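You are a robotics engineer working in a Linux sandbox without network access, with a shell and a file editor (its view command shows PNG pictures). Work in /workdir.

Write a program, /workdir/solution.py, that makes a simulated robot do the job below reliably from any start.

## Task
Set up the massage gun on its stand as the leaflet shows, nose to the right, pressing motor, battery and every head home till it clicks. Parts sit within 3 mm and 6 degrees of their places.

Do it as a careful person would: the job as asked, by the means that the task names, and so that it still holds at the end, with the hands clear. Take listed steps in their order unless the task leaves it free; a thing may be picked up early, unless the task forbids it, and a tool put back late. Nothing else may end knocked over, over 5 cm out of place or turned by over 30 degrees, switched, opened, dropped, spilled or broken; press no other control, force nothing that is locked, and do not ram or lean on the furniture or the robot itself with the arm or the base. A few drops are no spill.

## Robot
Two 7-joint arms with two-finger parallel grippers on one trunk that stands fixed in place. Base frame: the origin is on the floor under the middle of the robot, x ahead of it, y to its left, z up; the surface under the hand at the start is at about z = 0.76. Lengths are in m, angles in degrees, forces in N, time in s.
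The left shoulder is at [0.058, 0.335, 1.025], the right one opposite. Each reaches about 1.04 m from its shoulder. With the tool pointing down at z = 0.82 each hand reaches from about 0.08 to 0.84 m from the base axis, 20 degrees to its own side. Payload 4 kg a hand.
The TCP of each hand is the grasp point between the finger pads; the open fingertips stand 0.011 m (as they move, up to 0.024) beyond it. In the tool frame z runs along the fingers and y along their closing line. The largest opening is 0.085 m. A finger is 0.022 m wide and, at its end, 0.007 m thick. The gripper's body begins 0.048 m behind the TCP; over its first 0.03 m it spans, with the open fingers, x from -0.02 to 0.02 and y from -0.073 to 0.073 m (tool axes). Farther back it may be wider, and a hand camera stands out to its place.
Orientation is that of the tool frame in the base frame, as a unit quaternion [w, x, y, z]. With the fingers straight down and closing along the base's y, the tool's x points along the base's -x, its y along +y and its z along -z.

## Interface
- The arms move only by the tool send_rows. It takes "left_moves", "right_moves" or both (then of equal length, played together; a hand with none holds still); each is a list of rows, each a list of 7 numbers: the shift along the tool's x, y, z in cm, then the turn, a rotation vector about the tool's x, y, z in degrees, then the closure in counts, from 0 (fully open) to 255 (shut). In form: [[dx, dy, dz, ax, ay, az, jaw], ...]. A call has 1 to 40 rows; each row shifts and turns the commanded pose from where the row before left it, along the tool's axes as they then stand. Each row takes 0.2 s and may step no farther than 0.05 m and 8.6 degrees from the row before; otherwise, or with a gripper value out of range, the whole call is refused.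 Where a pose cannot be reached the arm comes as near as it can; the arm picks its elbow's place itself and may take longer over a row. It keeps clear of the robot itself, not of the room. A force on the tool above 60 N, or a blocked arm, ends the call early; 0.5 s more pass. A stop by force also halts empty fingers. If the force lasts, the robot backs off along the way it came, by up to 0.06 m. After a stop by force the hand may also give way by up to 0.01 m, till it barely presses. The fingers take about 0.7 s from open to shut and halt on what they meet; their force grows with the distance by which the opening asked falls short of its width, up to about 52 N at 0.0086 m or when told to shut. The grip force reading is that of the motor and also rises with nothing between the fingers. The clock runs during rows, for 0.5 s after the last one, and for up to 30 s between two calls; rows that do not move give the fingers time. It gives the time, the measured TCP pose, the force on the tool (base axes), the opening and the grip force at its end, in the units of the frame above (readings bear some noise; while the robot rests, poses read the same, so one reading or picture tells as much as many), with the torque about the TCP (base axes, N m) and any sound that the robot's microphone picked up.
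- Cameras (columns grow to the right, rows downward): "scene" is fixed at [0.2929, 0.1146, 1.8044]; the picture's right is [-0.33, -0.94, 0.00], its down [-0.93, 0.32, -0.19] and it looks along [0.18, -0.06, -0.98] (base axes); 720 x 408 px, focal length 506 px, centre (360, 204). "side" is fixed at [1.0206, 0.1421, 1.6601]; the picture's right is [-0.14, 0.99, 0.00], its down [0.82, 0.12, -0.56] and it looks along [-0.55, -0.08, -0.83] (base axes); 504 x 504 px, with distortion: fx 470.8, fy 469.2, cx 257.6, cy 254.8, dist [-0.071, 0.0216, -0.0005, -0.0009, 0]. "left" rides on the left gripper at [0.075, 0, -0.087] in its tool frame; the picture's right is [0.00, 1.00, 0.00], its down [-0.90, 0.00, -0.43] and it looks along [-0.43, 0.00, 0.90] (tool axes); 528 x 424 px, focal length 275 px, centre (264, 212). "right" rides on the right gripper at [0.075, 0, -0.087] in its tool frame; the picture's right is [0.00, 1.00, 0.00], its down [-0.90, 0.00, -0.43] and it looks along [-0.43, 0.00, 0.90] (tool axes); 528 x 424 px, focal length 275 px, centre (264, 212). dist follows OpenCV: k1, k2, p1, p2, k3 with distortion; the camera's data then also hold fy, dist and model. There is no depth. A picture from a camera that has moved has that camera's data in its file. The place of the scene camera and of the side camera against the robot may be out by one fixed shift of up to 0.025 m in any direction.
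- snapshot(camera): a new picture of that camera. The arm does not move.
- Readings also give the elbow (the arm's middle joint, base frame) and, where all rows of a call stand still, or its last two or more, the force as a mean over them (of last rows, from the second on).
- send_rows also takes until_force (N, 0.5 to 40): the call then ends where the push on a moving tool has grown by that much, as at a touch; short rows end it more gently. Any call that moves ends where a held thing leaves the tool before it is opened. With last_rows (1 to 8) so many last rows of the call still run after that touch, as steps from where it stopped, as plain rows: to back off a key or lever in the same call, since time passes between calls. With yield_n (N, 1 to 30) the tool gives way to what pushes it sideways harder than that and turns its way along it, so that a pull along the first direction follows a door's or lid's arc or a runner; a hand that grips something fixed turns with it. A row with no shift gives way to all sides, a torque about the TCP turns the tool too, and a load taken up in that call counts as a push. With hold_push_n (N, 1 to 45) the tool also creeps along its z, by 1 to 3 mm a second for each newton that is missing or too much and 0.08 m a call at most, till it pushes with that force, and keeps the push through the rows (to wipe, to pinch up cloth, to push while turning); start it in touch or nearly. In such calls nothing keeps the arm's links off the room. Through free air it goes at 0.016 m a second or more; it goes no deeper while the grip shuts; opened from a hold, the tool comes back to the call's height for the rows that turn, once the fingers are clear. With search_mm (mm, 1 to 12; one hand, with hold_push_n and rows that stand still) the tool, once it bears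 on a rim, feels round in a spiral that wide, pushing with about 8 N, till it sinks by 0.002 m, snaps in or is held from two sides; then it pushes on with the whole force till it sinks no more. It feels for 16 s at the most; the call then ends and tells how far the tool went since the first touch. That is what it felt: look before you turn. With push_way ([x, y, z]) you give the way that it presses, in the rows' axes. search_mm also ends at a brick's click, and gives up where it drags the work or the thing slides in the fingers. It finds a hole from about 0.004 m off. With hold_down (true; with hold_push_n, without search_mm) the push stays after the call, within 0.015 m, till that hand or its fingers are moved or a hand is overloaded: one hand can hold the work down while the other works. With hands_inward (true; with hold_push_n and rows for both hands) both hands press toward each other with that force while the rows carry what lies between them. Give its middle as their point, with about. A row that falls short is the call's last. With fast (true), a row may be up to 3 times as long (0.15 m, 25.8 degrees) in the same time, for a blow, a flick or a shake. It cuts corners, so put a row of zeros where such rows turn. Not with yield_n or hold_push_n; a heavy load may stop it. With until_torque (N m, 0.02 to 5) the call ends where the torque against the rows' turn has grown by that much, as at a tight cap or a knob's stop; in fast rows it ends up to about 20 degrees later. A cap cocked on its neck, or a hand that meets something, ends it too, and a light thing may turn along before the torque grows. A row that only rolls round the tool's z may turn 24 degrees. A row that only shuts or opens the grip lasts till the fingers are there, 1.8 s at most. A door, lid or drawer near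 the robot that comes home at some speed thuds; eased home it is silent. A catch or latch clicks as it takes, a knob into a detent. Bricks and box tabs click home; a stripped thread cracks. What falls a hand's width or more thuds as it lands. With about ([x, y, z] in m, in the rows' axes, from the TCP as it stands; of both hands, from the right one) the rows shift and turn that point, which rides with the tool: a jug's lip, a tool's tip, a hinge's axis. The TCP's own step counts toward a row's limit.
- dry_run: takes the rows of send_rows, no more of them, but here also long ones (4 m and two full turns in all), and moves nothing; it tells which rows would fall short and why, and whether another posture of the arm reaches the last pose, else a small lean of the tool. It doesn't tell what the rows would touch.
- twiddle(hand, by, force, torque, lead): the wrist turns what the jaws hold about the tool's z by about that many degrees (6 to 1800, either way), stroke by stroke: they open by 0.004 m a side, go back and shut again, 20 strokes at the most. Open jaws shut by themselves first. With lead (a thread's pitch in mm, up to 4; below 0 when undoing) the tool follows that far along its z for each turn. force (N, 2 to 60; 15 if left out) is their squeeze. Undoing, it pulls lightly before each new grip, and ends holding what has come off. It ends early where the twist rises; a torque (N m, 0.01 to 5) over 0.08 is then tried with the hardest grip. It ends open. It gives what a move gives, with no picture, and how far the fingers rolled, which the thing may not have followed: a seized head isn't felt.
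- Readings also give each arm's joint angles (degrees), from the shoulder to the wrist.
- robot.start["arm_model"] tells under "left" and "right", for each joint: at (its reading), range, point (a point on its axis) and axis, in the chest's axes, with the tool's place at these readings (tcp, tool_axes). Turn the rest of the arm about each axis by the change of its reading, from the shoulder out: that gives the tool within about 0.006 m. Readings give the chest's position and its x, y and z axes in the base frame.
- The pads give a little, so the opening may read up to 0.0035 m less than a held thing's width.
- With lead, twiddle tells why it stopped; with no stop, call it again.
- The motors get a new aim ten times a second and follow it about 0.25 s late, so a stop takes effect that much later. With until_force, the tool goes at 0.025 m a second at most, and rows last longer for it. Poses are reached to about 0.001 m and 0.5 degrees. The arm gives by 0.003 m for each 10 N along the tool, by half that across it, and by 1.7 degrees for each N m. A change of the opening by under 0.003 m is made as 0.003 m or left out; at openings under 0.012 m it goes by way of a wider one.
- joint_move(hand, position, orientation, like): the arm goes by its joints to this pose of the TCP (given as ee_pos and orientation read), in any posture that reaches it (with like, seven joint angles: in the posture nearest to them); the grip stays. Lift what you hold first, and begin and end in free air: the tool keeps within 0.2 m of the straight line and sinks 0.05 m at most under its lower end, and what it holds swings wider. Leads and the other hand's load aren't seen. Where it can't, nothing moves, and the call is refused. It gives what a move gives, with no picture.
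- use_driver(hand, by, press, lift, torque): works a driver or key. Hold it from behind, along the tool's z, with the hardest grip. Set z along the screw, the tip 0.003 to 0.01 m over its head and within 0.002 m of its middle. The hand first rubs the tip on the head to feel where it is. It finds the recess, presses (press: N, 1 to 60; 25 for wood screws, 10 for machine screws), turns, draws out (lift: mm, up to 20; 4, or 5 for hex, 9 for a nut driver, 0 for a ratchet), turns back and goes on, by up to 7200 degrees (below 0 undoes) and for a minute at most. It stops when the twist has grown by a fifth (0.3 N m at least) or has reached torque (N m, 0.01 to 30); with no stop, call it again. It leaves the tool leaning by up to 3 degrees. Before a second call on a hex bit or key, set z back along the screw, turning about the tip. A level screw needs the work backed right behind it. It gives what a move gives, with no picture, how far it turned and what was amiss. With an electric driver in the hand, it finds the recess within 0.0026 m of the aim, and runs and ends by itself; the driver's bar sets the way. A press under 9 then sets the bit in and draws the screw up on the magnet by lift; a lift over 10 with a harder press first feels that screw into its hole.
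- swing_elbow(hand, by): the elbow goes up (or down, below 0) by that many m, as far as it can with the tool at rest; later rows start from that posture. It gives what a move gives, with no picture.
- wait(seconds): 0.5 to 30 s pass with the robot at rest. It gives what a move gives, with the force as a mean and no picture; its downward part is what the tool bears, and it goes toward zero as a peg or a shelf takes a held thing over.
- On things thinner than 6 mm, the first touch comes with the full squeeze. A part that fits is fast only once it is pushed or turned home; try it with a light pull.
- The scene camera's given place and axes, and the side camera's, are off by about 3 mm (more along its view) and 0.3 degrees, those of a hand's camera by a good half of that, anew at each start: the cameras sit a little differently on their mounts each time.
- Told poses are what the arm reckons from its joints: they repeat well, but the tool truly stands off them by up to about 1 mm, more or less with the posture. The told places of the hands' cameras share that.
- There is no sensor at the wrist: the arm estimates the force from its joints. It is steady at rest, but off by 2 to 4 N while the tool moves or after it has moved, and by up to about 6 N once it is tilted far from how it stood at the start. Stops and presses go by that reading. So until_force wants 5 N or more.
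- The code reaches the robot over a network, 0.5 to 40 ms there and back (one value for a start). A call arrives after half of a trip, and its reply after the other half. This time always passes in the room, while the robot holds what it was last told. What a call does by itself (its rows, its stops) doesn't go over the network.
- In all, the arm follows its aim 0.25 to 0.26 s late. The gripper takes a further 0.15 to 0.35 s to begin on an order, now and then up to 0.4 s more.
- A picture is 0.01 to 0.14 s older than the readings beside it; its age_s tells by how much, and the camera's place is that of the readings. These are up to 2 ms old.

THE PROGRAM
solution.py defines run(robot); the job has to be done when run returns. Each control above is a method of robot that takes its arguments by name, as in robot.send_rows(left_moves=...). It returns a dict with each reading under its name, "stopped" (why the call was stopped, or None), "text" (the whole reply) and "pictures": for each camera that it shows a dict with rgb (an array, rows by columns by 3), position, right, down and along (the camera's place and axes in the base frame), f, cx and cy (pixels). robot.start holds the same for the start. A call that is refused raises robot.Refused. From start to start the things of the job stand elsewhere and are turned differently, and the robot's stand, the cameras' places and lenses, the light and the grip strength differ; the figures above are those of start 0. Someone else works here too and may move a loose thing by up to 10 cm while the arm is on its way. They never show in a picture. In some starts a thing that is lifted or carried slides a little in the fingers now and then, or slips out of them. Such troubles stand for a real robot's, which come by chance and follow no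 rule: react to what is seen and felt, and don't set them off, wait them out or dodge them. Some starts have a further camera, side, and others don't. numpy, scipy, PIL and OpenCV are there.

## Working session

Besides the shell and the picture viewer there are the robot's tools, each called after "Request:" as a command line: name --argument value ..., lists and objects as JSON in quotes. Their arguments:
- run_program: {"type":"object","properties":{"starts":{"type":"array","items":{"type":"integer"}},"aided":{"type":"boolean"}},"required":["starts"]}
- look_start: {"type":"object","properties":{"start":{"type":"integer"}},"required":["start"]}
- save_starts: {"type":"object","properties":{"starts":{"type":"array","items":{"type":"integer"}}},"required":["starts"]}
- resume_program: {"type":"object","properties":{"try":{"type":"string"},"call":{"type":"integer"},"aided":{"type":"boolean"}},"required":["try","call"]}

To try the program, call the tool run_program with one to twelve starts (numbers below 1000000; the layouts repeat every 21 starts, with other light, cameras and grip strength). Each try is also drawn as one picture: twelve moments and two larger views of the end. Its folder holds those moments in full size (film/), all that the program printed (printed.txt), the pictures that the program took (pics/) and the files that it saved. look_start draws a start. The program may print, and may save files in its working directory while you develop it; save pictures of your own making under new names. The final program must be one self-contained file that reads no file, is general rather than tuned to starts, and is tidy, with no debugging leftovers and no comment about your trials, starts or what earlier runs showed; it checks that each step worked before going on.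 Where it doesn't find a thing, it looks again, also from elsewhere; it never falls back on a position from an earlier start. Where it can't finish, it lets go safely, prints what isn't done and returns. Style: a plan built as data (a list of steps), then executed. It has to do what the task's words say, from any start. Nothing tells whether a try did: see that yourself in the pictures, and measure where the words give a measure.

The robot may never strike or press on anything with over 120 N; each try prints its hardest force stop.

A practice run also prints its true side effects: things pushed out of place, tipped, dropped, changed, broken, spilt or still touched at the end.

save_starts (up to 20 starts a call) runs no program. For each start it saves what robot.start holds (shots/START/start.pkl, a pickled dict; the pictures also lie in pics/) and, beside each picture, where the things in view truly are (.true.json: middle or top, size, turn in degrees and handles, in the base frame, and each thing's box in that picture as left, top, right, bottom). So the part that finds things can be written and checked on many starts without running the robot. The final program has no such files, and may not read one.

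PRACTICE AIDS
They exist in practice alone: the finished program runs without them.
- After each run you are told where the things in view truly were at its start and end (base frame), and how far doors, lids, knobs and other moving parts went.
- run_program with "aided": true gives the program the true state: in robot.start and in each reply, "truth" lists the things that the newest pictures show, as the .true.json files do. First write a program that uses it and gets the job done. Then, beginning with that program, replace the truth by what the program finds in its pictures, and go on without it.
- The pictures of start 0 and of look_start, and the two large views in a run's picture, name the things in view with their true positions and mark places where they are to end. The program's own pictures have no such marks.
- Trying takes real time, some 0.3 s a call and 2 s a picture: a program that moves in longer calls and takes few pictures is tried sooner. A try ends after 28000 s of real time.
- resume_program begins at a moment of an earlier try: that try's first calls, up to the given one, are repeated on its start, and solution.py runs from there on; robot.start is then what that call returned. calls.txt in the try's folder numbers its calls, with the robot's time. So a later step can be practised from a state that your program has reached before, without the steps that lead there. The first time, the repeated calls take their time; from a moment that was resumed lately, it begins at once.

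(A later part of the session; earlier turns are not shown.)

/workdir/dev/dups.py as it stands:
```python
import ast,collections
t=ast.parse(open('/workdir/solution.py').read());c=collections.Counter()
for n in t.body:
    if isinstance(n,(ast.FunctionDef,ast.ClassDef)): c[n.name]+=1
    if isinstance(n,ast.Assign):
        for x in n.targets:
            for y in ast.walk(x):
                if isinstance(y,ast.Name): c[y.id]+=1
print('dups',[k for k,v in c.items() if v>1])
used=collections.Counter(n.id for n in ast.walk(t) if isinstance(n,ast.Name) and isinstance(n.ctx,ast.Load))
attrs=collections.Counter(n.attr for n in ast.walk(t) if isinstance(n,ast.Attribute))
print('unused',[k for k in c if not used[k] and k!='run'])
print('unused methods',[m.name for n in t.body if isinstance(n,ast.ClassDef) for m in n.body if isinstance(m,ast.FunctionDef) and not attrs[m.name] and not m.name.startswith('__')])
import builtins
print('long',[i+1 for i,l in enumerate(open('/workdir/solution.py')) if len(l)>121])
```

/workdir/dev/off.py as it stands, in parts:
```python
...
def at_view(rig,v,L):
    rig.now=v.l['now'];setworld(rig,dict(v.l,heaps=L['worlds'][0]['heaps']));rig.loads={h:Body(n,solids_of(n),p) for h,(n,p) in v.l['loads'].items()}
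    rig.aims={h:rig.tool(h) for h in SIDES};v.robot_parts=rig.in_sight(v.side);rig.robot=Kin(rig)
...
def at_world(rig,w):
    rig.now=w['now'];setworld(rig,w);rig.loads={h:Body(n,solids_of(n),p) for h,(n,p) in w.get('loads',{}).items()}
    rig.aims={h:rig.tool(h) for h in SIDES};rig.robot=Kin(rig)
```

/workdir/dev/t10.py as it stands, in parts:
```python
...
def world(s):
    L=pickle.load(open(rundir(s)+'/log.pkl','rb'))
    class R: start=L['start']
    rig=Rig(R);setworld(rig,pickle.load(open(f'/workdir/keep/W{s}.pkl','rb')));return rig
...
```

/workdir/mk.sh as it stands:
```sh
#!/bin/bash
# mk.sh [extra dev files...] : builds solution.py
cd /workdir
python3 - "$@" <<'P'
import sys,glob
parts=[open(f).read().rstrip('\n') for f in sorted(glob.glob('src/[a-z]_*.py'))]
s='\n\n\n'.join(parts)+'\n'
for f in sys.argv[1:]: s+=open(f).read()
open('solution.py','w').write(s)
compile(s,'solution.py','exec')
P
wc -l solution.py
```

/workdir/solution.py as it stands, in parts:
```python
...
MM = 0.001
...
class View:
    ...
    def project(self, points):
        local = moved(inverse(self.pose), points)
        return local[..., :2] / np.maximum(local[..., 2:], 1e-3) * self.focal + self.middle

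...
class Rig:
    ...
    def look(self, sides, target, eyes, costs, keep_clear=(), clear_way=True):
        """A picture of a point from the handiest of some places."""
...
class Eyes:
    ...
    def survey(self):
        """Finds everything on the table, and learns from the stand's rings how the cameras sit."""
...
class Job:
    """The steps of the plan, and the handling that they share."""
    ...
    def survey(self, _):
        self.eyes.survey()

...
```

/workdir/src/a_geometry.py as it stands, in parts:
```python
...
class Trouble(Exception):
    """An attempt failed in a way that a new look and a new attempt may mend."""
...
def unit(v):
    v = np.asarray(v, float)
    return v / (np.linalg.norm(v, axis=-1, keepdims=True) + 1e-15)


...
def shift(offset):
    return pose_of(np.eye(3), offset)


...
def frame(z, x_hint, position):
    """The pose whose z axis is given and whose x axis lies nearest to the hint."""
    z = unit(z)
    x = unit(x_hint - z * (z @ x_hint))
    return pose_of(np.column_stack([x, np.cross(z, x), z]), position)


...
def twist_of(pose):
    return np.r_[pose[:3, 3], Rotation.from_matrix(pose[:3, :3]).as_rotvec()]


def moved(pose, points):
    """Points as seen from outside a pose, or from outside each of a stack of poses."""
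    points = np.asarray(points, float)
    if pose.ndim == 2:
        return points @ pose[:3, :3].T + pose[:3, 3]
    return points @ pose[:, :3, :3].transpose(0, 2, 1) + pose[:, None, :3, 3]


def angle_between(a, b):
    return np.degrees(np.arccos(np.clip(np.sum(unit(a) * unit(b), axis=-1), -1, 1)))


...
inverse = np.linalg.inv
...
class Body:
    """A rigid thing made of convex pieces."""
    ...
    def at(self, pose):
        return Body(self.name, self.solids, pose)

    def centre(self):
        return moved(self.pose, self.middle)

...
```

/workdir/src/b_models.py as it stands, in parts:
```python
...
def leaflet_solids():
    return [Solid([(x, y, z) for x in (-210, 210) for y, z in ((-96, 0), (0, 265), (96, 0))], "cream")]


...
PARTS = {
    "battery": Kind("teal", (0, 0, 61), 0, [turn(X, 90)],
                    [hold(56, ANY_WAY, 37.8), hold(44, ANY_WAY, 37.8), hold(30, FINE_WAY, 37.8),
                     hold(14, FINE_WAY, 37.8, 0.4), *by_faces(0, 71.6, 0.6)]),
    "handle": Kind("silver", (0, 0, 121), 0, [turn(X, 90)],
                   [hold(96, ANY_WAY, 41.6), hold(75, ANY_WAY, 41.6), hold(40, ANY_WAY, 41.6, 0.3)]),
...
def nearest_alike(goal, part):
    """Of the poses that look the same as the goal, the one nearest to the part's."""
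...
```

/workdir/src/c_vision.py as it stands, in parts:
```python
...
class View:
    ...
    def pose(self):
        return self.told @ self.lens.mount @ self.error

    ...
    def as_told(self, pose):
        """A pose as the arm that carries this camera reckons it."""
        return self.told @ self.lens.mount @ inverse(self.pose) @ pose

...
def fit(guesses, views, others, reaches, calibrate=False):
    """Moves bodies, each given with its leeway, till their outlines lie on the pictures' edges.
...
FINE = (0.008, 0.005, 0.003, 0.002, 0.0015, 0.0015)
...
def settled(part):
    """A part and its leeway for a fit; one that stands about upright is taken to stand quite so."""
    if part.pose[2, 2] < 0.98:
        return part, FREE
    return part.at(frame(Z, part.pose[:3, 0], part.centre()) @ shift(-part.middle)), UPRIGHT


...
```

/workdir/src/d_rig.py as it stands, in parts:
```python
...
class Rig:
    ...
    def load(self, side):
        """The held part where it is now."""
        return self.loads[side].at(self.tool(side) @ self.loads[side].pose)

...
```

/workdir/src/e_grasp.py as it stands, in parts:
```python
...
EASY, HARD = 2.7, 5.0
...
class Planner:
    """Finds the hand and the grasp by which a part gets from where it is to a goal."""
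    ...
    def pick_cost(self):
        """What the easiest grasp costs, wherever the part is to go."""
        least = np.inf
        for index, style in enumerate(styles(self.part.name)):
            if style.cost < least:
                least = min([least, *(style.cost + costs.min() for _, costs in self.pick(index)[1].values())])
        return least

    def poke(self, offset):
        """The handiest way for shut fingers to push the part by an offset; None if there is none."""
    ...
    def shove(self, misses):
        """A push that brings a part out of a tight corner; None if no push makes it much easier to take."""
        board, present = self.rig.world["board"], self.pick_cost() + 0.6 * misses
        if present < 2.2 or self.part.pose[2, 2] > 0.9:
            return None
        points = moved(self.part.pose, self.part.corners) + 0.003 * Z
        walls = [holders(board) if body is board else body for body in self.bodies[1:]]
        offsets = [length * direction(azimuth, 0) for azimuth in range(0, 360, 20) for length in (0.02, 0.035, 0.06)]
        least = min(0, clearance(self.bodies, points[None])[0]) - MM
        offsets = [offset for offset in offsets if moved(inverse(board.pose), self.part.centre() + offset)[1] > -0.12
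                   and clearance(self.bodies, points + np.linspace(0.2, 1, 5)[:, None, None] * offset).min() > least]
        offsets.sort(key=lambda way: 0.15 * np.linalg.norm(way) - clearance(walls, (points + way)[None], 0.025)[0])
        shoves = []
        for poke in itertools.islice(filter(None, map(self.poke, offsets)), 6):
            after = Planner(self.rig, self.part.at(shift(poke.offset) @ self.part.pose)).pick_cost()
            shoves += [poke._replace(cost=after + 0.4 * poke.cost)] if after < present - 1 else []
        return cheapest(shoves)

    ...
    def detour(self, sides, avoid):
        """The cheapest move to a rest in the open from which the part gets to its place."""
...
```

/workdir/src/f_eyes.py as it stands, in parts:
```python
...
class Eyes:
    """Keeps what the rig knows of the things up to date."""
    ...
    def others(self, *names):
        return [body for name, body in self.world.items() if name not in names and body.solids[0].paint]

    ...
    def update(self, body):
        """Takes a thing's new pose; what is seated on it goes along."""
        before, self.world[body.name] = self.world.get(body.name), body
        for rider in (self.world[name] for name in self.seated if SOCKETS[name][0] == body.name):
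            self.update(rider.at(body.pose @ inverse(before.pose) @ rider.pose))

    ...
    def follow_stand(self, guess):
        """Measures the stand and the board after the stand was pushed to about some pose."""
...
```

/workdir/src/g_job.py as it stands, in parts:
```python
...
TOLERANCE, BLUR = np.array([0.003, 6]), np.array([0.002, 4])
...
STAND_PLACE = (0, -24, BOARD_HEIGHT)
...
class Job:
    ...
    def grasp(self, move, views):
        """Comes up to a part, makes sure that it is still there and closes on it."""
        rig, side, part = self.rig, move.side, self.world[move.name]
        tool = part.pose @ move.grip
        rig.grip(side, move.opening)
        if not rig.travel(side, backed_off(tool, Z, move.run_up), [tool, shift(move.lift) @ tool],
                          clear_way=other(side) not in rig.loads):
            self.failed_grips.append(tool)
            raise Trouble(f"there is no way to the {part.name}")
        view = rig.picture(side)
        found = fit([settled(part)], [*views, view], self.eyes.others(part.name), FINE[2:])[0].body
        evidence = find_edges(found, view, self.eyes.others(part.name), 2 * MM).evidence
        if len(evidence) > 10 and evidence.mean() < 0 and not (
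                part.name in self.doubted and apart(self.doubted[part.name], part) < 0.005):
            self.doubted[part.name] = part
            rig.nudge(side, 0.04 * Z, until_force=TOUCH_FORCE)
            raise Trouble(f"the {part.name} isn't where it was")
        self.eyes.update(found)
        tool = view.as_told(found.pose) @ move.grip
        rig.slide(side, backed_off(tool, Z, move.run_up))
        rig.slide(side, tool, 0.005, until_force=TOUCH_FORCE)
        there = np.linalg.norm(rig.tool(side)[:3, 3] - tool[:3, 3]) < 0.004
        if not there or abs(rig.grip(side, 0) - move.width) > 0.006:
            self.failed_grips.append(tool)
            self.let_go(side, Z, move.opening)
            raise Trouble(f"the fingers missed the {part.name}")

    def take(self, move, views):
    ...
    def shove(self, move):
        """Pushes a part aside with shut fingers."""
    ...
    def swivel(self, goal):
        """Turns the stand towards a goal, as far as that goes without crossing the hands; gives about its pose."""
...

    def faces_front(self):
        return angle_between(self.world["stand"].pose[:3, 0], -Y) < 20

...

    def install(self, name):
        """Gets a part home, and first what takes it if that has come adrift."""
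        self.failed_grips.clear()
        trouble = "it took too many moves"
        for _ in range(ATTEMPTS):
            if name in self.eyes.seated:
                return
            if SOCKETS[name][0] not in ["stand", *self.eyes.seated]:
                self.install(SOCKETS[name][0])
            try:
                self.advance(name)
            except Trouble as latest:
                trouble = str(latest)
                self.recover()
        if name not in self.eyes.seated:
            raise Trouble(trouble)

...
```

```bash
cd /workdir; ls v pics | head -80; python3 - <<'P'
import json,glob
for s in range(21):
    f=glob.glob(f'shots/{s}/**/*scene*.true.json',recursive=True)
    if not f: print(s,'none');continue
    T=json.load(open(f[0]));T=T if isinstance(T,list) else T.get('things',T)
    d={t['name']:t for t in T}
    st,b=d.get('gun stand'),d.get('drying board')
    print(s,st and (st['centre'],st['yaw']),b and (b['centre'],b['yaw']))
P
```

```text
pics:

v:
a.png
b.png
c.png
o1.txt
o2.txt
sc6.png
0 ([0.552, 0.041, 0.79], -91.0) ([0.576, 0.041, 0.779], -91.0)
1 ([0.608, -0.027, 0.79], -89.0) ([0.633, -0.027, 0.779], -89.0)
2 ([0.556, -0.028, 0.79], -98.0) ([0.594, -0.013, 0.779], -89.0)
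3 ([0.618, -0.117, 0.79], -90.0) ([0.643, -0.117, 0.779], -90.0)
4 ([0.61, -0.052, 0.79], -88.0) ([0.635, -0.051, 0.779], -88.0)
5 ([0.62, -0.015, 0.79], -90.0) ([0.645, -0.015, 0.779], -90.0)
6 ([0.658, -0.06, 0.79], -89.0) None
7 ([0.57, -0.065, 0.79], -90.0) ([0.595, -0.065, 0.779], -90.0)
8 ([0.666, 0.035, 0.79], -88.0) None
9 ([0.624, 0.091, 0.79], -89.0) ([0.649, 0.091, 0.779], -89.0)
10 ([0.665, 0.087, 0.79], 106.0) ([0.697, 0.076, 0.779], -90.0)
11 ([0.65, -0.128, 0.79], 100.0) ([0.645, -0.115, 0.779], -90.0)
12 ([0.606, -0.007, 0.79], -91.0) ([0.631, -0.008, 0.779], -91.0)
13 ([0.571, -0.114, 0.79], -90.0) ([0.596, -0.114, 0.779], -90.0)
14 ([0.659, -0.024, 0.79], -91.0) None
15 ([0.57, 0.085, 0.79], -90.0) ([0.595, 0.085, 0.779], -90.0)
16 ([0.617, -0.02, 0.79], -90.0) ([0.642, -0.02, 0.779], -90.0)
17 ([0.561, -0.012, 0.79], -91.0) ([0.586, -0.012, 0.779], -91.0)
18 ([0.615, -0.091, 0.79], -92.0) ([0.64, -0.092, 0.779], -92.0)
19 ([0.666, -0.028, 0.79], -91.0) None
20 ([0.664, -0.059, 0.79], -93.0) None
```

```bash
cd /workdir; cat rect.py | head -30; grep -n 'def leaflet_solids' -A12 src/b_models.py; cat > dev/t56.py <<'P'
exec(open('/workdir/dev/off.py').read())
import os
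best=[]
for d in sorted(glob.glob('runs/030_start*'))+sorted(glob.glob('runs/029_start*')):
    L=pickle.load(open(d+'/log.pkl','rb'))
    P=L['worlds'][0]['world'].get('leaflet')
    if P is None: continue
    b=Body('leaflet',leaflet_solids(),P);C=moved(P,b.corners)
    c=b.centre()+np.array([0.0,0.17,0.04])
    files=sorted((f for f in glob.glob(d+'/pics/*.png') if not f.split('/')[-1].startswith('000')),key=lambda f:int(f.split('/')[-1].split('_')[0]))
    if len(files)!=len(L['log']): continue
    for l,f in zip(L['log'],files):
        p=l['pic'];v=c-np.array(p['position']);z=v@p['along']
        if z<0.05: continue
        u,w=p['f']*(v@p['right'])/z,p['f']*(v@p['down'])/z
        if abs(u)<190 and -170<w<40: best.append((z/max(0.2,abs(unit(v)@unit([0.85,0,-0.5]))),f,round(u),round(w)))
for b in sorted(best)[:8]: print(b)
P
OMP_NUM_THREADS=1 python3 dev/t56.py
```

```text
import numpy as np,cv2
from cam import project
def rect(c,O,U,V,ur,vr,res=0.0002,grid=0.005,gam=0.6):
    us=np.arange(ur[0],ur[1],res);vs=np.arange(vr[1],vr[0],-res)
    P=np.array(O)+us[None,:,None]*np.array(U)+vs[:,None,None]*np.array(V)
    uv=project(c,P).astype(np.float32)
    im=cv2.remap(c['rgb'],uv[...,0]-.5,uv[...,1]-.5,cv2.INTER_CUBIC)[:,:,::-1].copy()
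    im=(255*(im/255.)**gam).astype(np.uint8)
    if grid:
        for u in np.arange(np.ceil(ur[0]/grid)*grid,ur[1],grid):
            for v in np.arange(np.ceil(vr[0]/grid)*grid,vr[1],grid):
                x=int(round((u-ur[0])/res));y=int(round((vr[1]-v)/res))
                cv2.circle(im,(x,y),1,(255,0,255),-1)
        for v in np.arange(np.ceil(vr[0]/grid/2)*grid*2,vr[1],grid*2):
            cv2.putText(im,'%d'%round(v*1000),(0,int((vr[1]-v)/res)+4),0,0.4,(0,255,255),1)
        for u in np.arange(np.ceil(ur[0]/grid/2)*grid*2,ur[1],grid*2):
            cv2.putText(im,'%d'%round(u*1000),(int((u-ur[0])/res)-8,12),0,0.4,(0,255,255),1)
    return im
53:def leaflet_solids():
54-    return [Solid([(x, y, z) for x in (-210, 210) for y, z in ((-96, 0), (0, 265), (96, 0))], "cream")]
55-
56-
57-def head_solids(name):
58-    paint = HEADS.get(name, "black")
59-    stem = [lathe([(6.5, 0), (8, 1.5), (8, 18)], "black"), lathe([(12, 18), (12, 34)], paint)]
60-    if name == "fork":
61-        prong = [(6, 46)] + dome(6, 64.6, 6, steps=3)
62-        yoke = [(15.7, 6.7, 2.5, 34), (17.8, 8.8, 3.5, 36.3), (17.8, 8.8, 3.5, 44.6), (15.7, 6.7, 2.5, 46.8)]
63-        return stem + [rounded(yoke, paint)] + [lathe(prong, paint, shift([x, 0, 0]), sides=16) for x in (-11.5, 11.5)]
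64-    if name == "wedge":
65-        return stem + [rounded([(17, 11.1, 1.5, 35), (17, 3.2, 1.5, 67.2)], paint)]
(np.float64(0.3788026244679688), 'runs/029_start5443/pics/022_left.png', -179, -87)
(np.float64(0.39432070361534544), 'runs/029_start168019/pics/020_left.png', -177, -108)
(np.float64(0.40140262908126), 'runs/030_start2143/pics/022_left.png', -148, -101)
(np.float64(0.40334704674397037), 'runs/029_start778/pics/022_left.png', -146, -100)
(np.float64(0.40750054225170246), 'runs/030_start1724/pics/022_left.png', -125, -92)
(np.float64(0.41567377911404274), 'runs/030_start7346/pics/020_left.png', -116, -96)
(np.float64(0.4172971635738528), 'runs/029_start86117/pics/022_left.png', -115, -95)
(np.float64(0.4176937735917576), 'runs/029_start64066/pics/022_left.png', -130, -106)
```

```bash
cd /workdir; cp solution.py /tmp/sol_keep.py; python3 - <<'P'
import glob
parts=[open(f).read().rstrip('\n') for f in sorted(glob.glob('src/[a-z]_*.py'))]
s='\n\n\n'.join(parts)+'''

def run(robot):
    job=Job(robot);job.survey(0);rig=job.rig
    P=job.world['leaflet'].pose
    n=P[:3,:3]@unit([0,-265,96])
    for i,(x,z,d) in enumerate(((-140,185,0.15),(-45,185,0.15),(130,80,0.17),(0,140,0.3))):
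        t=moved(P,np.array([x,-96*(1-z/265),z])*MM)
        eyes=[t+d*k*unit(n+e*Z) for k in (1,1.15,1.3) for e in (0,0.25,0.5)]
        try:
            v=rig.look(['left'],t,eyes,np.arange(9)*0.3)
            src=v.project(moved(P,np.array([[x+a,-96*(1-(z+b)/265),z+b] for a,b in ((-d*500,d*400),(d*500,d*400),(d*500,-d*400),(-d*500,-d*400))])*MM)).astype(np.float32)
            H=cv2.getPerspectiveTransform(src,np.float32([[0,0],[600,0],[600,510],[0,510]]))
            cv2.imwrite(f'leaf{i}.png',cv2.warpPerspective((np.clip(v.rgb[:,:,::-1],0,1)**0.8*255).astype(np.uint8),H,(600,510),flags=cv2.INTER_CUBIC))
        except Trouble as e: print(i,e)
'''
open('solution.py','w').write(s)
P
```

```text
(no output)
```

Request:
run_program --starts '[11]' --aided true

```text
start 11: the program ran to its end; ended at 120 s after 74 calls; force stops 0; side effects: none; picture: runs/031_start11/film.png
truly, at the start (base frame, m): gun stand middle [0.65, -0.128, 0.79], turned 100.0 degrees; gun handle middle [0.567, -0.325, 0.836], turned -90.0 degrees; gun motor middle [0.567, 0.144, 0.819], turned -90.0 degrees; spare battery middle [0.74, -0.385, 0.793], turned -87.0 degrees; flat head middle [0.645, -0.325, 0.808], turned 0.0 degrees; bullet head middle [0.645, -0.405, 0.817], turned 0.0 degrees; fork head middle [0.565, -0.405, 0.815], turned 0.0 degrees; wedge head middle [0.645, 0.175, 0.814], turned 0.0 degrees; thumb head middle [0.72, 0.095, 0.814], turned 0.0 degrees; cushion head middle [0.645, 0.095, 0.812], turned 0.0 degrees; ball head middle [0.72, 0.175, 0.818], turned 0.0 degrees; grey latch tongue middle [0.773, -0.274, 0.904], turned to 0.0 degrees (shut 0.0, open 20.0); A-marked box front latch middle [0.783, -0.274, 0.911], turned to 165.0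 degrees (shut 0.0, open 165.0); drying board middle [0.645, -0.115, 0.779], turned -90.0 degrees
truly, at the end (base frame, m): gun stand middle [0.65, -0.128, 0.79], turned 100.0 degrees; gun handle middle [0.567, -0.325, 0.836], turned -90.0 degrees; gun motor middle [0.567, 0.144, 0.819], turned -90.0 degrees; spare battery middle [0.74, -0.385, 0.793], turned -87.0 degrees; flat head middle [0.645, -0.325, 0.808], turned 0.0 degrees; bullet head middle [0.645, -0.405, 0.817], turned 0.0 degrees; fork head middle [0.565, -0.405, 0.815], turned 0.0 degrees; wedge head middle [0.645, 0.175, 0.814], turned 0.0 degrees; thumb head middle [0.72, 0.095, 0.814], turned 0.0 degrees; cushion head middle [0.645, 0.095, 0.812], turned 0.0 degrees; ball head middle [0.72, 0.175, 0.818], turned 0.0 degrees; massage gun leaflet middle [0.893, 0.11, 0.893], turned -85.0 degrees; drying board middle [0.645, -0.115, 0.779], turned -90.0 degrees; grey latch tongue middle [0.773, -0.274, 0.904], turned to 0.0 degrees (shut 0.0, open 20.0); A-marked box front latch middle [0.783, -0.274, 0.911], turned to 165.0 degrees (shut 0.0, open 165.0); red gym shorts middle [0.652, 0.366, 0.79], its own corners (two of the hem, then the upper outer ends) [[0.608, 0.253, 0.785], [0.581, 0.368, 0.761], [0.728, 0.402, 0.762], [0.628, 0.232, 0.767]], the middle of its top edge [0.775, 0.331, 0.776], 19% lying open
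truly, parts that move: grey latch tongue turns from 0 (shut) to 20 (open) degrees: 0 at the start, 0 to 0 on the way, 0 at the end; A-marked box front latch turns from 0 (shut) to 165 (open) degrees: 165 at the start, 165 to 165 on the way, 165 at the end; kitchen scale tare button slides from 0 (shut) to 2 (open) mm: -0 at the start, -0 to -0 on the way, -0 at the end
```

```bash
cd /workdir; ./mk.sh; python3 - <<'P'
import cv2,numpy as np,glob
ims=[cv2.imread(f) for f in sorted(glob.glob('runs/031_start11/leaf*.png'))]
print(len(ims))
ims+= [np.zeros_like(ims[0])]*(4-len(ims))
cv2.imwrite('v/a.png',np.vstack([np.hstack(ims[:2]),np.hstack(ims[2:])]))
P
```

```text
2344 solution.py
4
```

View /workdir/v/a.png

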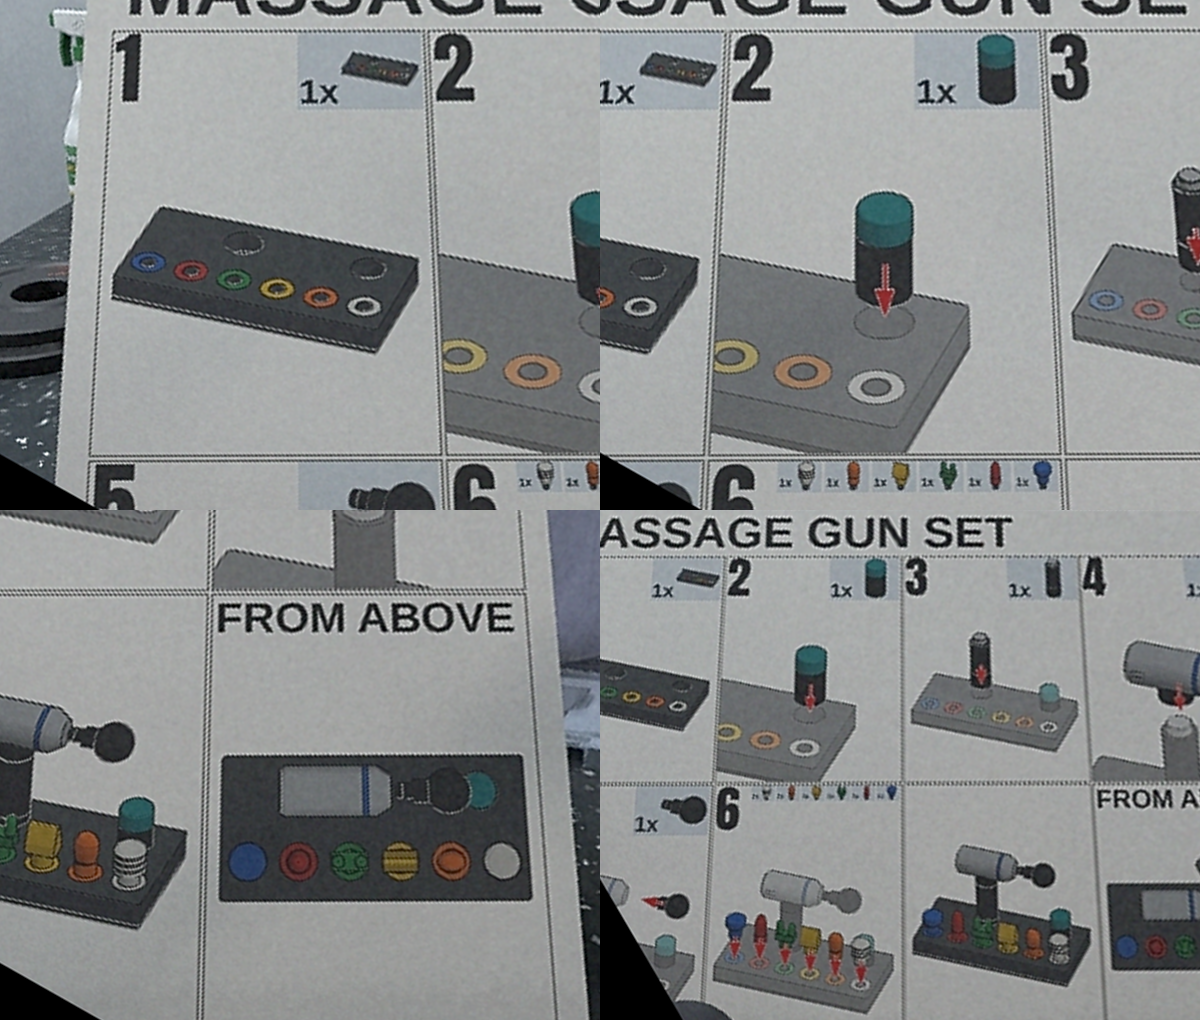

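```bash
cd /workdir; python3 - <<'P'
f='src/g_job.py'
s=open(f).read()
old=s[s.index('    def faces_front(self):'):s.index('    def install(self, name):')]
new='''    def skew(self):
        return angle_between(self.world["stand"].pose[:3, 0], -Y)

    def face(self, _):
        """Turns the stand if it stands so that the gun's nose wouldn't point to the right."""
        for _ in range(5):
            if self.skew() < TOLERANCE[1]:
                return
            goal = frame(Z, -Y, moved(self.world["board"].pose, np.array(STAND_PLACE) * MM))
            try:
                self.eyes.follow_stand(self.swivel(goal))
            except Trouble:
                self.eyes.survey()
        if self.skew() > TOLERANCE[1]:
            raise Trouble("it still stands askew")

'''
s=s.replace(old,new)
old='''        self.eyes.update(found)
        tool = view.as_told(found.pose) @ move.grip
'''
new='''        self.eyes.update(found.at(nearest_alike(found.pose, part)))
        tool = view.as_told(self.world[part.name].pose) @ move.grip
'''
assert old in s
s=s.replace(old,new)
open(f,'w').write(s)
P
grep -n 'faces_front' src/* dev/trace.py dev/wrap.py; grep -n '^def frame' -A8 src/a_geometry.py; cat > dev/t57.py <<'P'
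# spin drift of the refit before a grasp
exec(open('/workdir/dev/off.py').read())
for r in sys.argv[1:]:
    rig,V,L=load(r,True);out=[]
    for i,v in enumerate(V):
        if not v.tag.startswith('grasp') or not V[i-1].tag.startswith('inspect'): continue
        name=V[i-1].tag.split()[1];at_view(rig,v,L)
        if name not in rig.world or PARTS[name].symmetry: continue
        part=rig.world[name];e=Eyes(rig)
        found=fit([settled(part)],V[i-2:i+1],e.others(name),FINE[2:])[0].body
        d=lambda P:np.degrees(np.linalg.norm(twist_of(inverse(part.pose)@P)[3:]))
        out.append(f"{name}:{d(found.pose):.1f}>{d(nearest_alike(found.pose,part)):.1f}")
    print(r,*out)
P
OMP_NUM_THREADS=1 python3 dev/t57.py 030_start871 030_start430 030_start6120 030_start2143 030_start3069
```

```text
49:def frame(z, x_hint, position):
50-    """The pose whose z axis is given and whose x axis lies nearest to the hint."""
51-    z = unit(z)
52-    x = unit(x_hint - z * (z @ x_hint))
53-    return pose_of(np.column_stack([x, np.cross(z, x), z]), position)
54-
55-
56-def twist(vector):
57-    """The pose made of a shift (first three numbers) and a rotation vector."""
030_start871 battery:2.1>1.1 battery:1.4>0.1 handle:1.6>0.0 ball:0.2>0.2 ball:0.4>0.2 cushion:1.2>0.1 bullet:13.1>0.1 bullet:21.1>0.2 flat:0.1>0.1 bullet:2.2>0.1
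030_start430 battery:2.2>0.4 battery:0.1>0.1 handle:8.2>0.1 ball:0.3>0.3 ball:1.0>0.1 cushion:0.3>0.1 bullet:1.5>0.0 bullet:1.0>0.1 flat:1.4>0.3
030_start6120 battery:0.6>0.2 handle:0.1>0.0 ball:0.2>0.1 ball:0.2>0.0 cushion:0.3>0.3 bullet:0.1>0.1 flat:3.8>0.2
030_start2143 handle:1.8>0.0 battery:5.5>0.6 handle:2.5>0.1 ball:0.3>0.1 cushion:1.3>0.2 bullet:0.6>0.0 flat:0.5>0.4
030_start3069 battery:3.4>0.1 battery:4.7>2.8 handle:0.1>0.0 ball:0.8>0.1 cushion:0.4>0.2 bullet:1.3>0.4 flat:0.6>0.5
```

```bash
cd /workdir; cat > dev/t58.py <<'P'
exec(open('/workdir/dev/off.py').read())
rig,V,L=load('030_start871',True)
for w in [w for w in L['worlds'] if 'no grasp' in w['tag']][::2]:
    at_world(rig,w);t=time.time()
    part=rig.world['bullet'];B=inverse(rig.world['board'].pose)
    print('bullet',moved(B,part.centre())*1000,B[:3,:3]@part.pose[:3,2],'flat',moved(B,rig.world['flat'].centre())*1000)
    p=Planner(rig,part);print(' pick',p.pick_cost(),'shove',p.shove(0) and p.shove(0).offset)
    p=Planner(rig,part,['flat']);s=p.shove(0);print(' without flat: pick',p.pick_cost(),'shove',s and (s.cost,s.offset))
    f=Planner(rig,rig.world['flat']);d=f.detour((),[]);s=f.shove(0);print(' flat: pick',f.pick_cost(),'detour',d and d.cost,'shove',s and s.cost,time.time()-t)
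P
OMP_NUM_THREADS=1 python3 dev/t58.py
```

```text
bullet [259.89 -38.76  27.02] [-0.88  0.47 -0.03] flat [215.16  35.97  29.25]
 pick inf shove None
 without flat: pick inf shove None
 flat: pick inf detour None shove 1.2408785313376527 17.466747999191284
bullet [259.86 -39.18  26.41] [-0.88  0.47 -0.03] flat [215.14  36.04  29.02]
 pick inf shove None
 without flat: pick inf shove None
 flat: pick inf detour None shove 1.256776095919512 16.996791124343872
bullet [259.45 -39.68  25.4 ] [-0.88  0.47 -0.04] flat [214.88  35.6   28.3 ]
 pick inf shove None
 without flat: pick inf shove None
 flat: pick inf detour None shove 1.2817363095266079 17.18122410774231
```

```bash
cd /workdir; python3 - <<'P'
f='src/e_grasp.py'
s=open(f).read()
old='''            after = Planner(self.rig, self.part.at(shift(poke.offset) @ self.part.pose)).pick_cost()
'''
new='''            after = min(Planner(self.rig, self.part.at(shift(poke.offset) @ self.part.pose)).pick_cost(), 2 * HARD)
'''
assert old in s
s=s.replace(old,new)
s=s.replace('''"""A push that brings a part out of a tight corner; None if no push makes it much easier to take."""''','''"""A push that makes a part much easier to take, or any push if it can't be taken at all; else None."""''')
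open(f,'w').write(s)
P
OMP_NUM_THREADS=1 python3 dev/t58.py; grep -n 'def holders' -B22 -A8 src/b_models.py | head -60
```

```text
bullet [259.89 -38.76  27.02] [-0.88  0.47 -0.03] flat [215.16  35.97  29.25]
 pick inf shove None
 without flat: pick inf shove None
 flat: pick inf detour None shove 1.2408785313376527 17.373323678970337
bullet [259.86 -39.18  26.41] [-0.88  0.47 -0.03] flat [215.14  36.04  29.02]
 pick inf shove None
 without flat: pick inf shove None
 flat: pick inf detour None shove 1.256776095919512 16.033740758895874
bullet [259.45 -39.68  25.4 ] [-0.88  0.47 -0.04] flat [214.88  35.6   28.3 ]
 pick inf shove None
 without flat: pick inf shove None
 flat: pick inf detour None shove 1.2817363095266079 15.566425323486328
14-
15-def disc(x, y, z, radius, paint):
16-    return lathe([(radius, z - 0.2), (radius, z)], paint, shift([x, y, 0]))
17-
18-
19-def stand_solids():
20-    solids = [block((-151.7, 151.7), (-71.7, 71.7), (0, STAND_HEIGHT), "grey")]
21-    for name, (x, y) in RINGS.items():
22-        solids += [disc(x, y, STAND_HEIGHT + 0.2, 18.5, HEADS[name]),
23-                   disc(x, y, STAND_HEIGHT + 0.4, 8.3, "black")]
24-    return solids + [disc(x, y, STAND_HEIGHT + 0.2, r, "black") for x, y, r in WELLS.values()]
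25-
26-
27-def board_solids():
28-    top = (BOARD_HEIGHT, 38)
29-    return [block((-330, 330), (-110, 110), (0, BOARD_HEIGHT), "wood"),
30-            block((185, 315), (-18, 18), top, "wood"), block((265, 315), (-98, -62), top, "wood"),
31-            block((-315, -185), (-18, 18), top, "wood"), block((-315, -185), (57, 93), top, "wood"),
32-            lathe([(22, BOARD_HEIGHT), (22, 26)], "wood", shift([*PEG, 0])),
33-            lathe([(15, 26), (15, 38)], "wood", shift([*PEG, 0]))]
34-
35-
36:def holders(board):
37-    """What stands up from the board."""
38-    return Body("holders", board.solids[1:], board.pose)
39-
40-
41-def rounded(levels, paint):
42-    """A piece with round corners from (half length, half width, corner radius, height) levels."""
43-    return Solid([(sx * (x - r + r * np.cos(a)), sy * (y - r + r * np.sin(a)), z) for x, y, r, z in levels
44-                  for sx in (-1, 1) for sy in (-1, 1) for a in np.linspace(0, np.pi / 2, 5)], paint)
```

```bash
cd /workdir; ./mk.sh; python3 dev/dups.py; cp solution.py keep/clean_032.py; grep -n -E 'truth|open\(|pickle|import ' solution.py; python3 -c "
import random
random.seed(5)
print([21*random.randrange(100,47000)+l for l in (2,10,11,0,4,5,6,8,12,13,16,18)])"
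```

```text
2342 solution.py
dups []
unused []
unused methods ['face', 'review', 'aim', 'withdraw', 'check']
long []
7:import contextlib
8:import functools
9:import itertools
10:from collections import namedtuple
12:import cv2
13:import numpy as np
14:from scipy.linalg import block_diag
15:from scipy.spatial import ConvexHull
16:from scipy.spatial.transform import Rotation
[859364, 353650, 495527, 952329, 899455, 731561, 42006, 642923, 344853, 895264, 73474, 217977]
```

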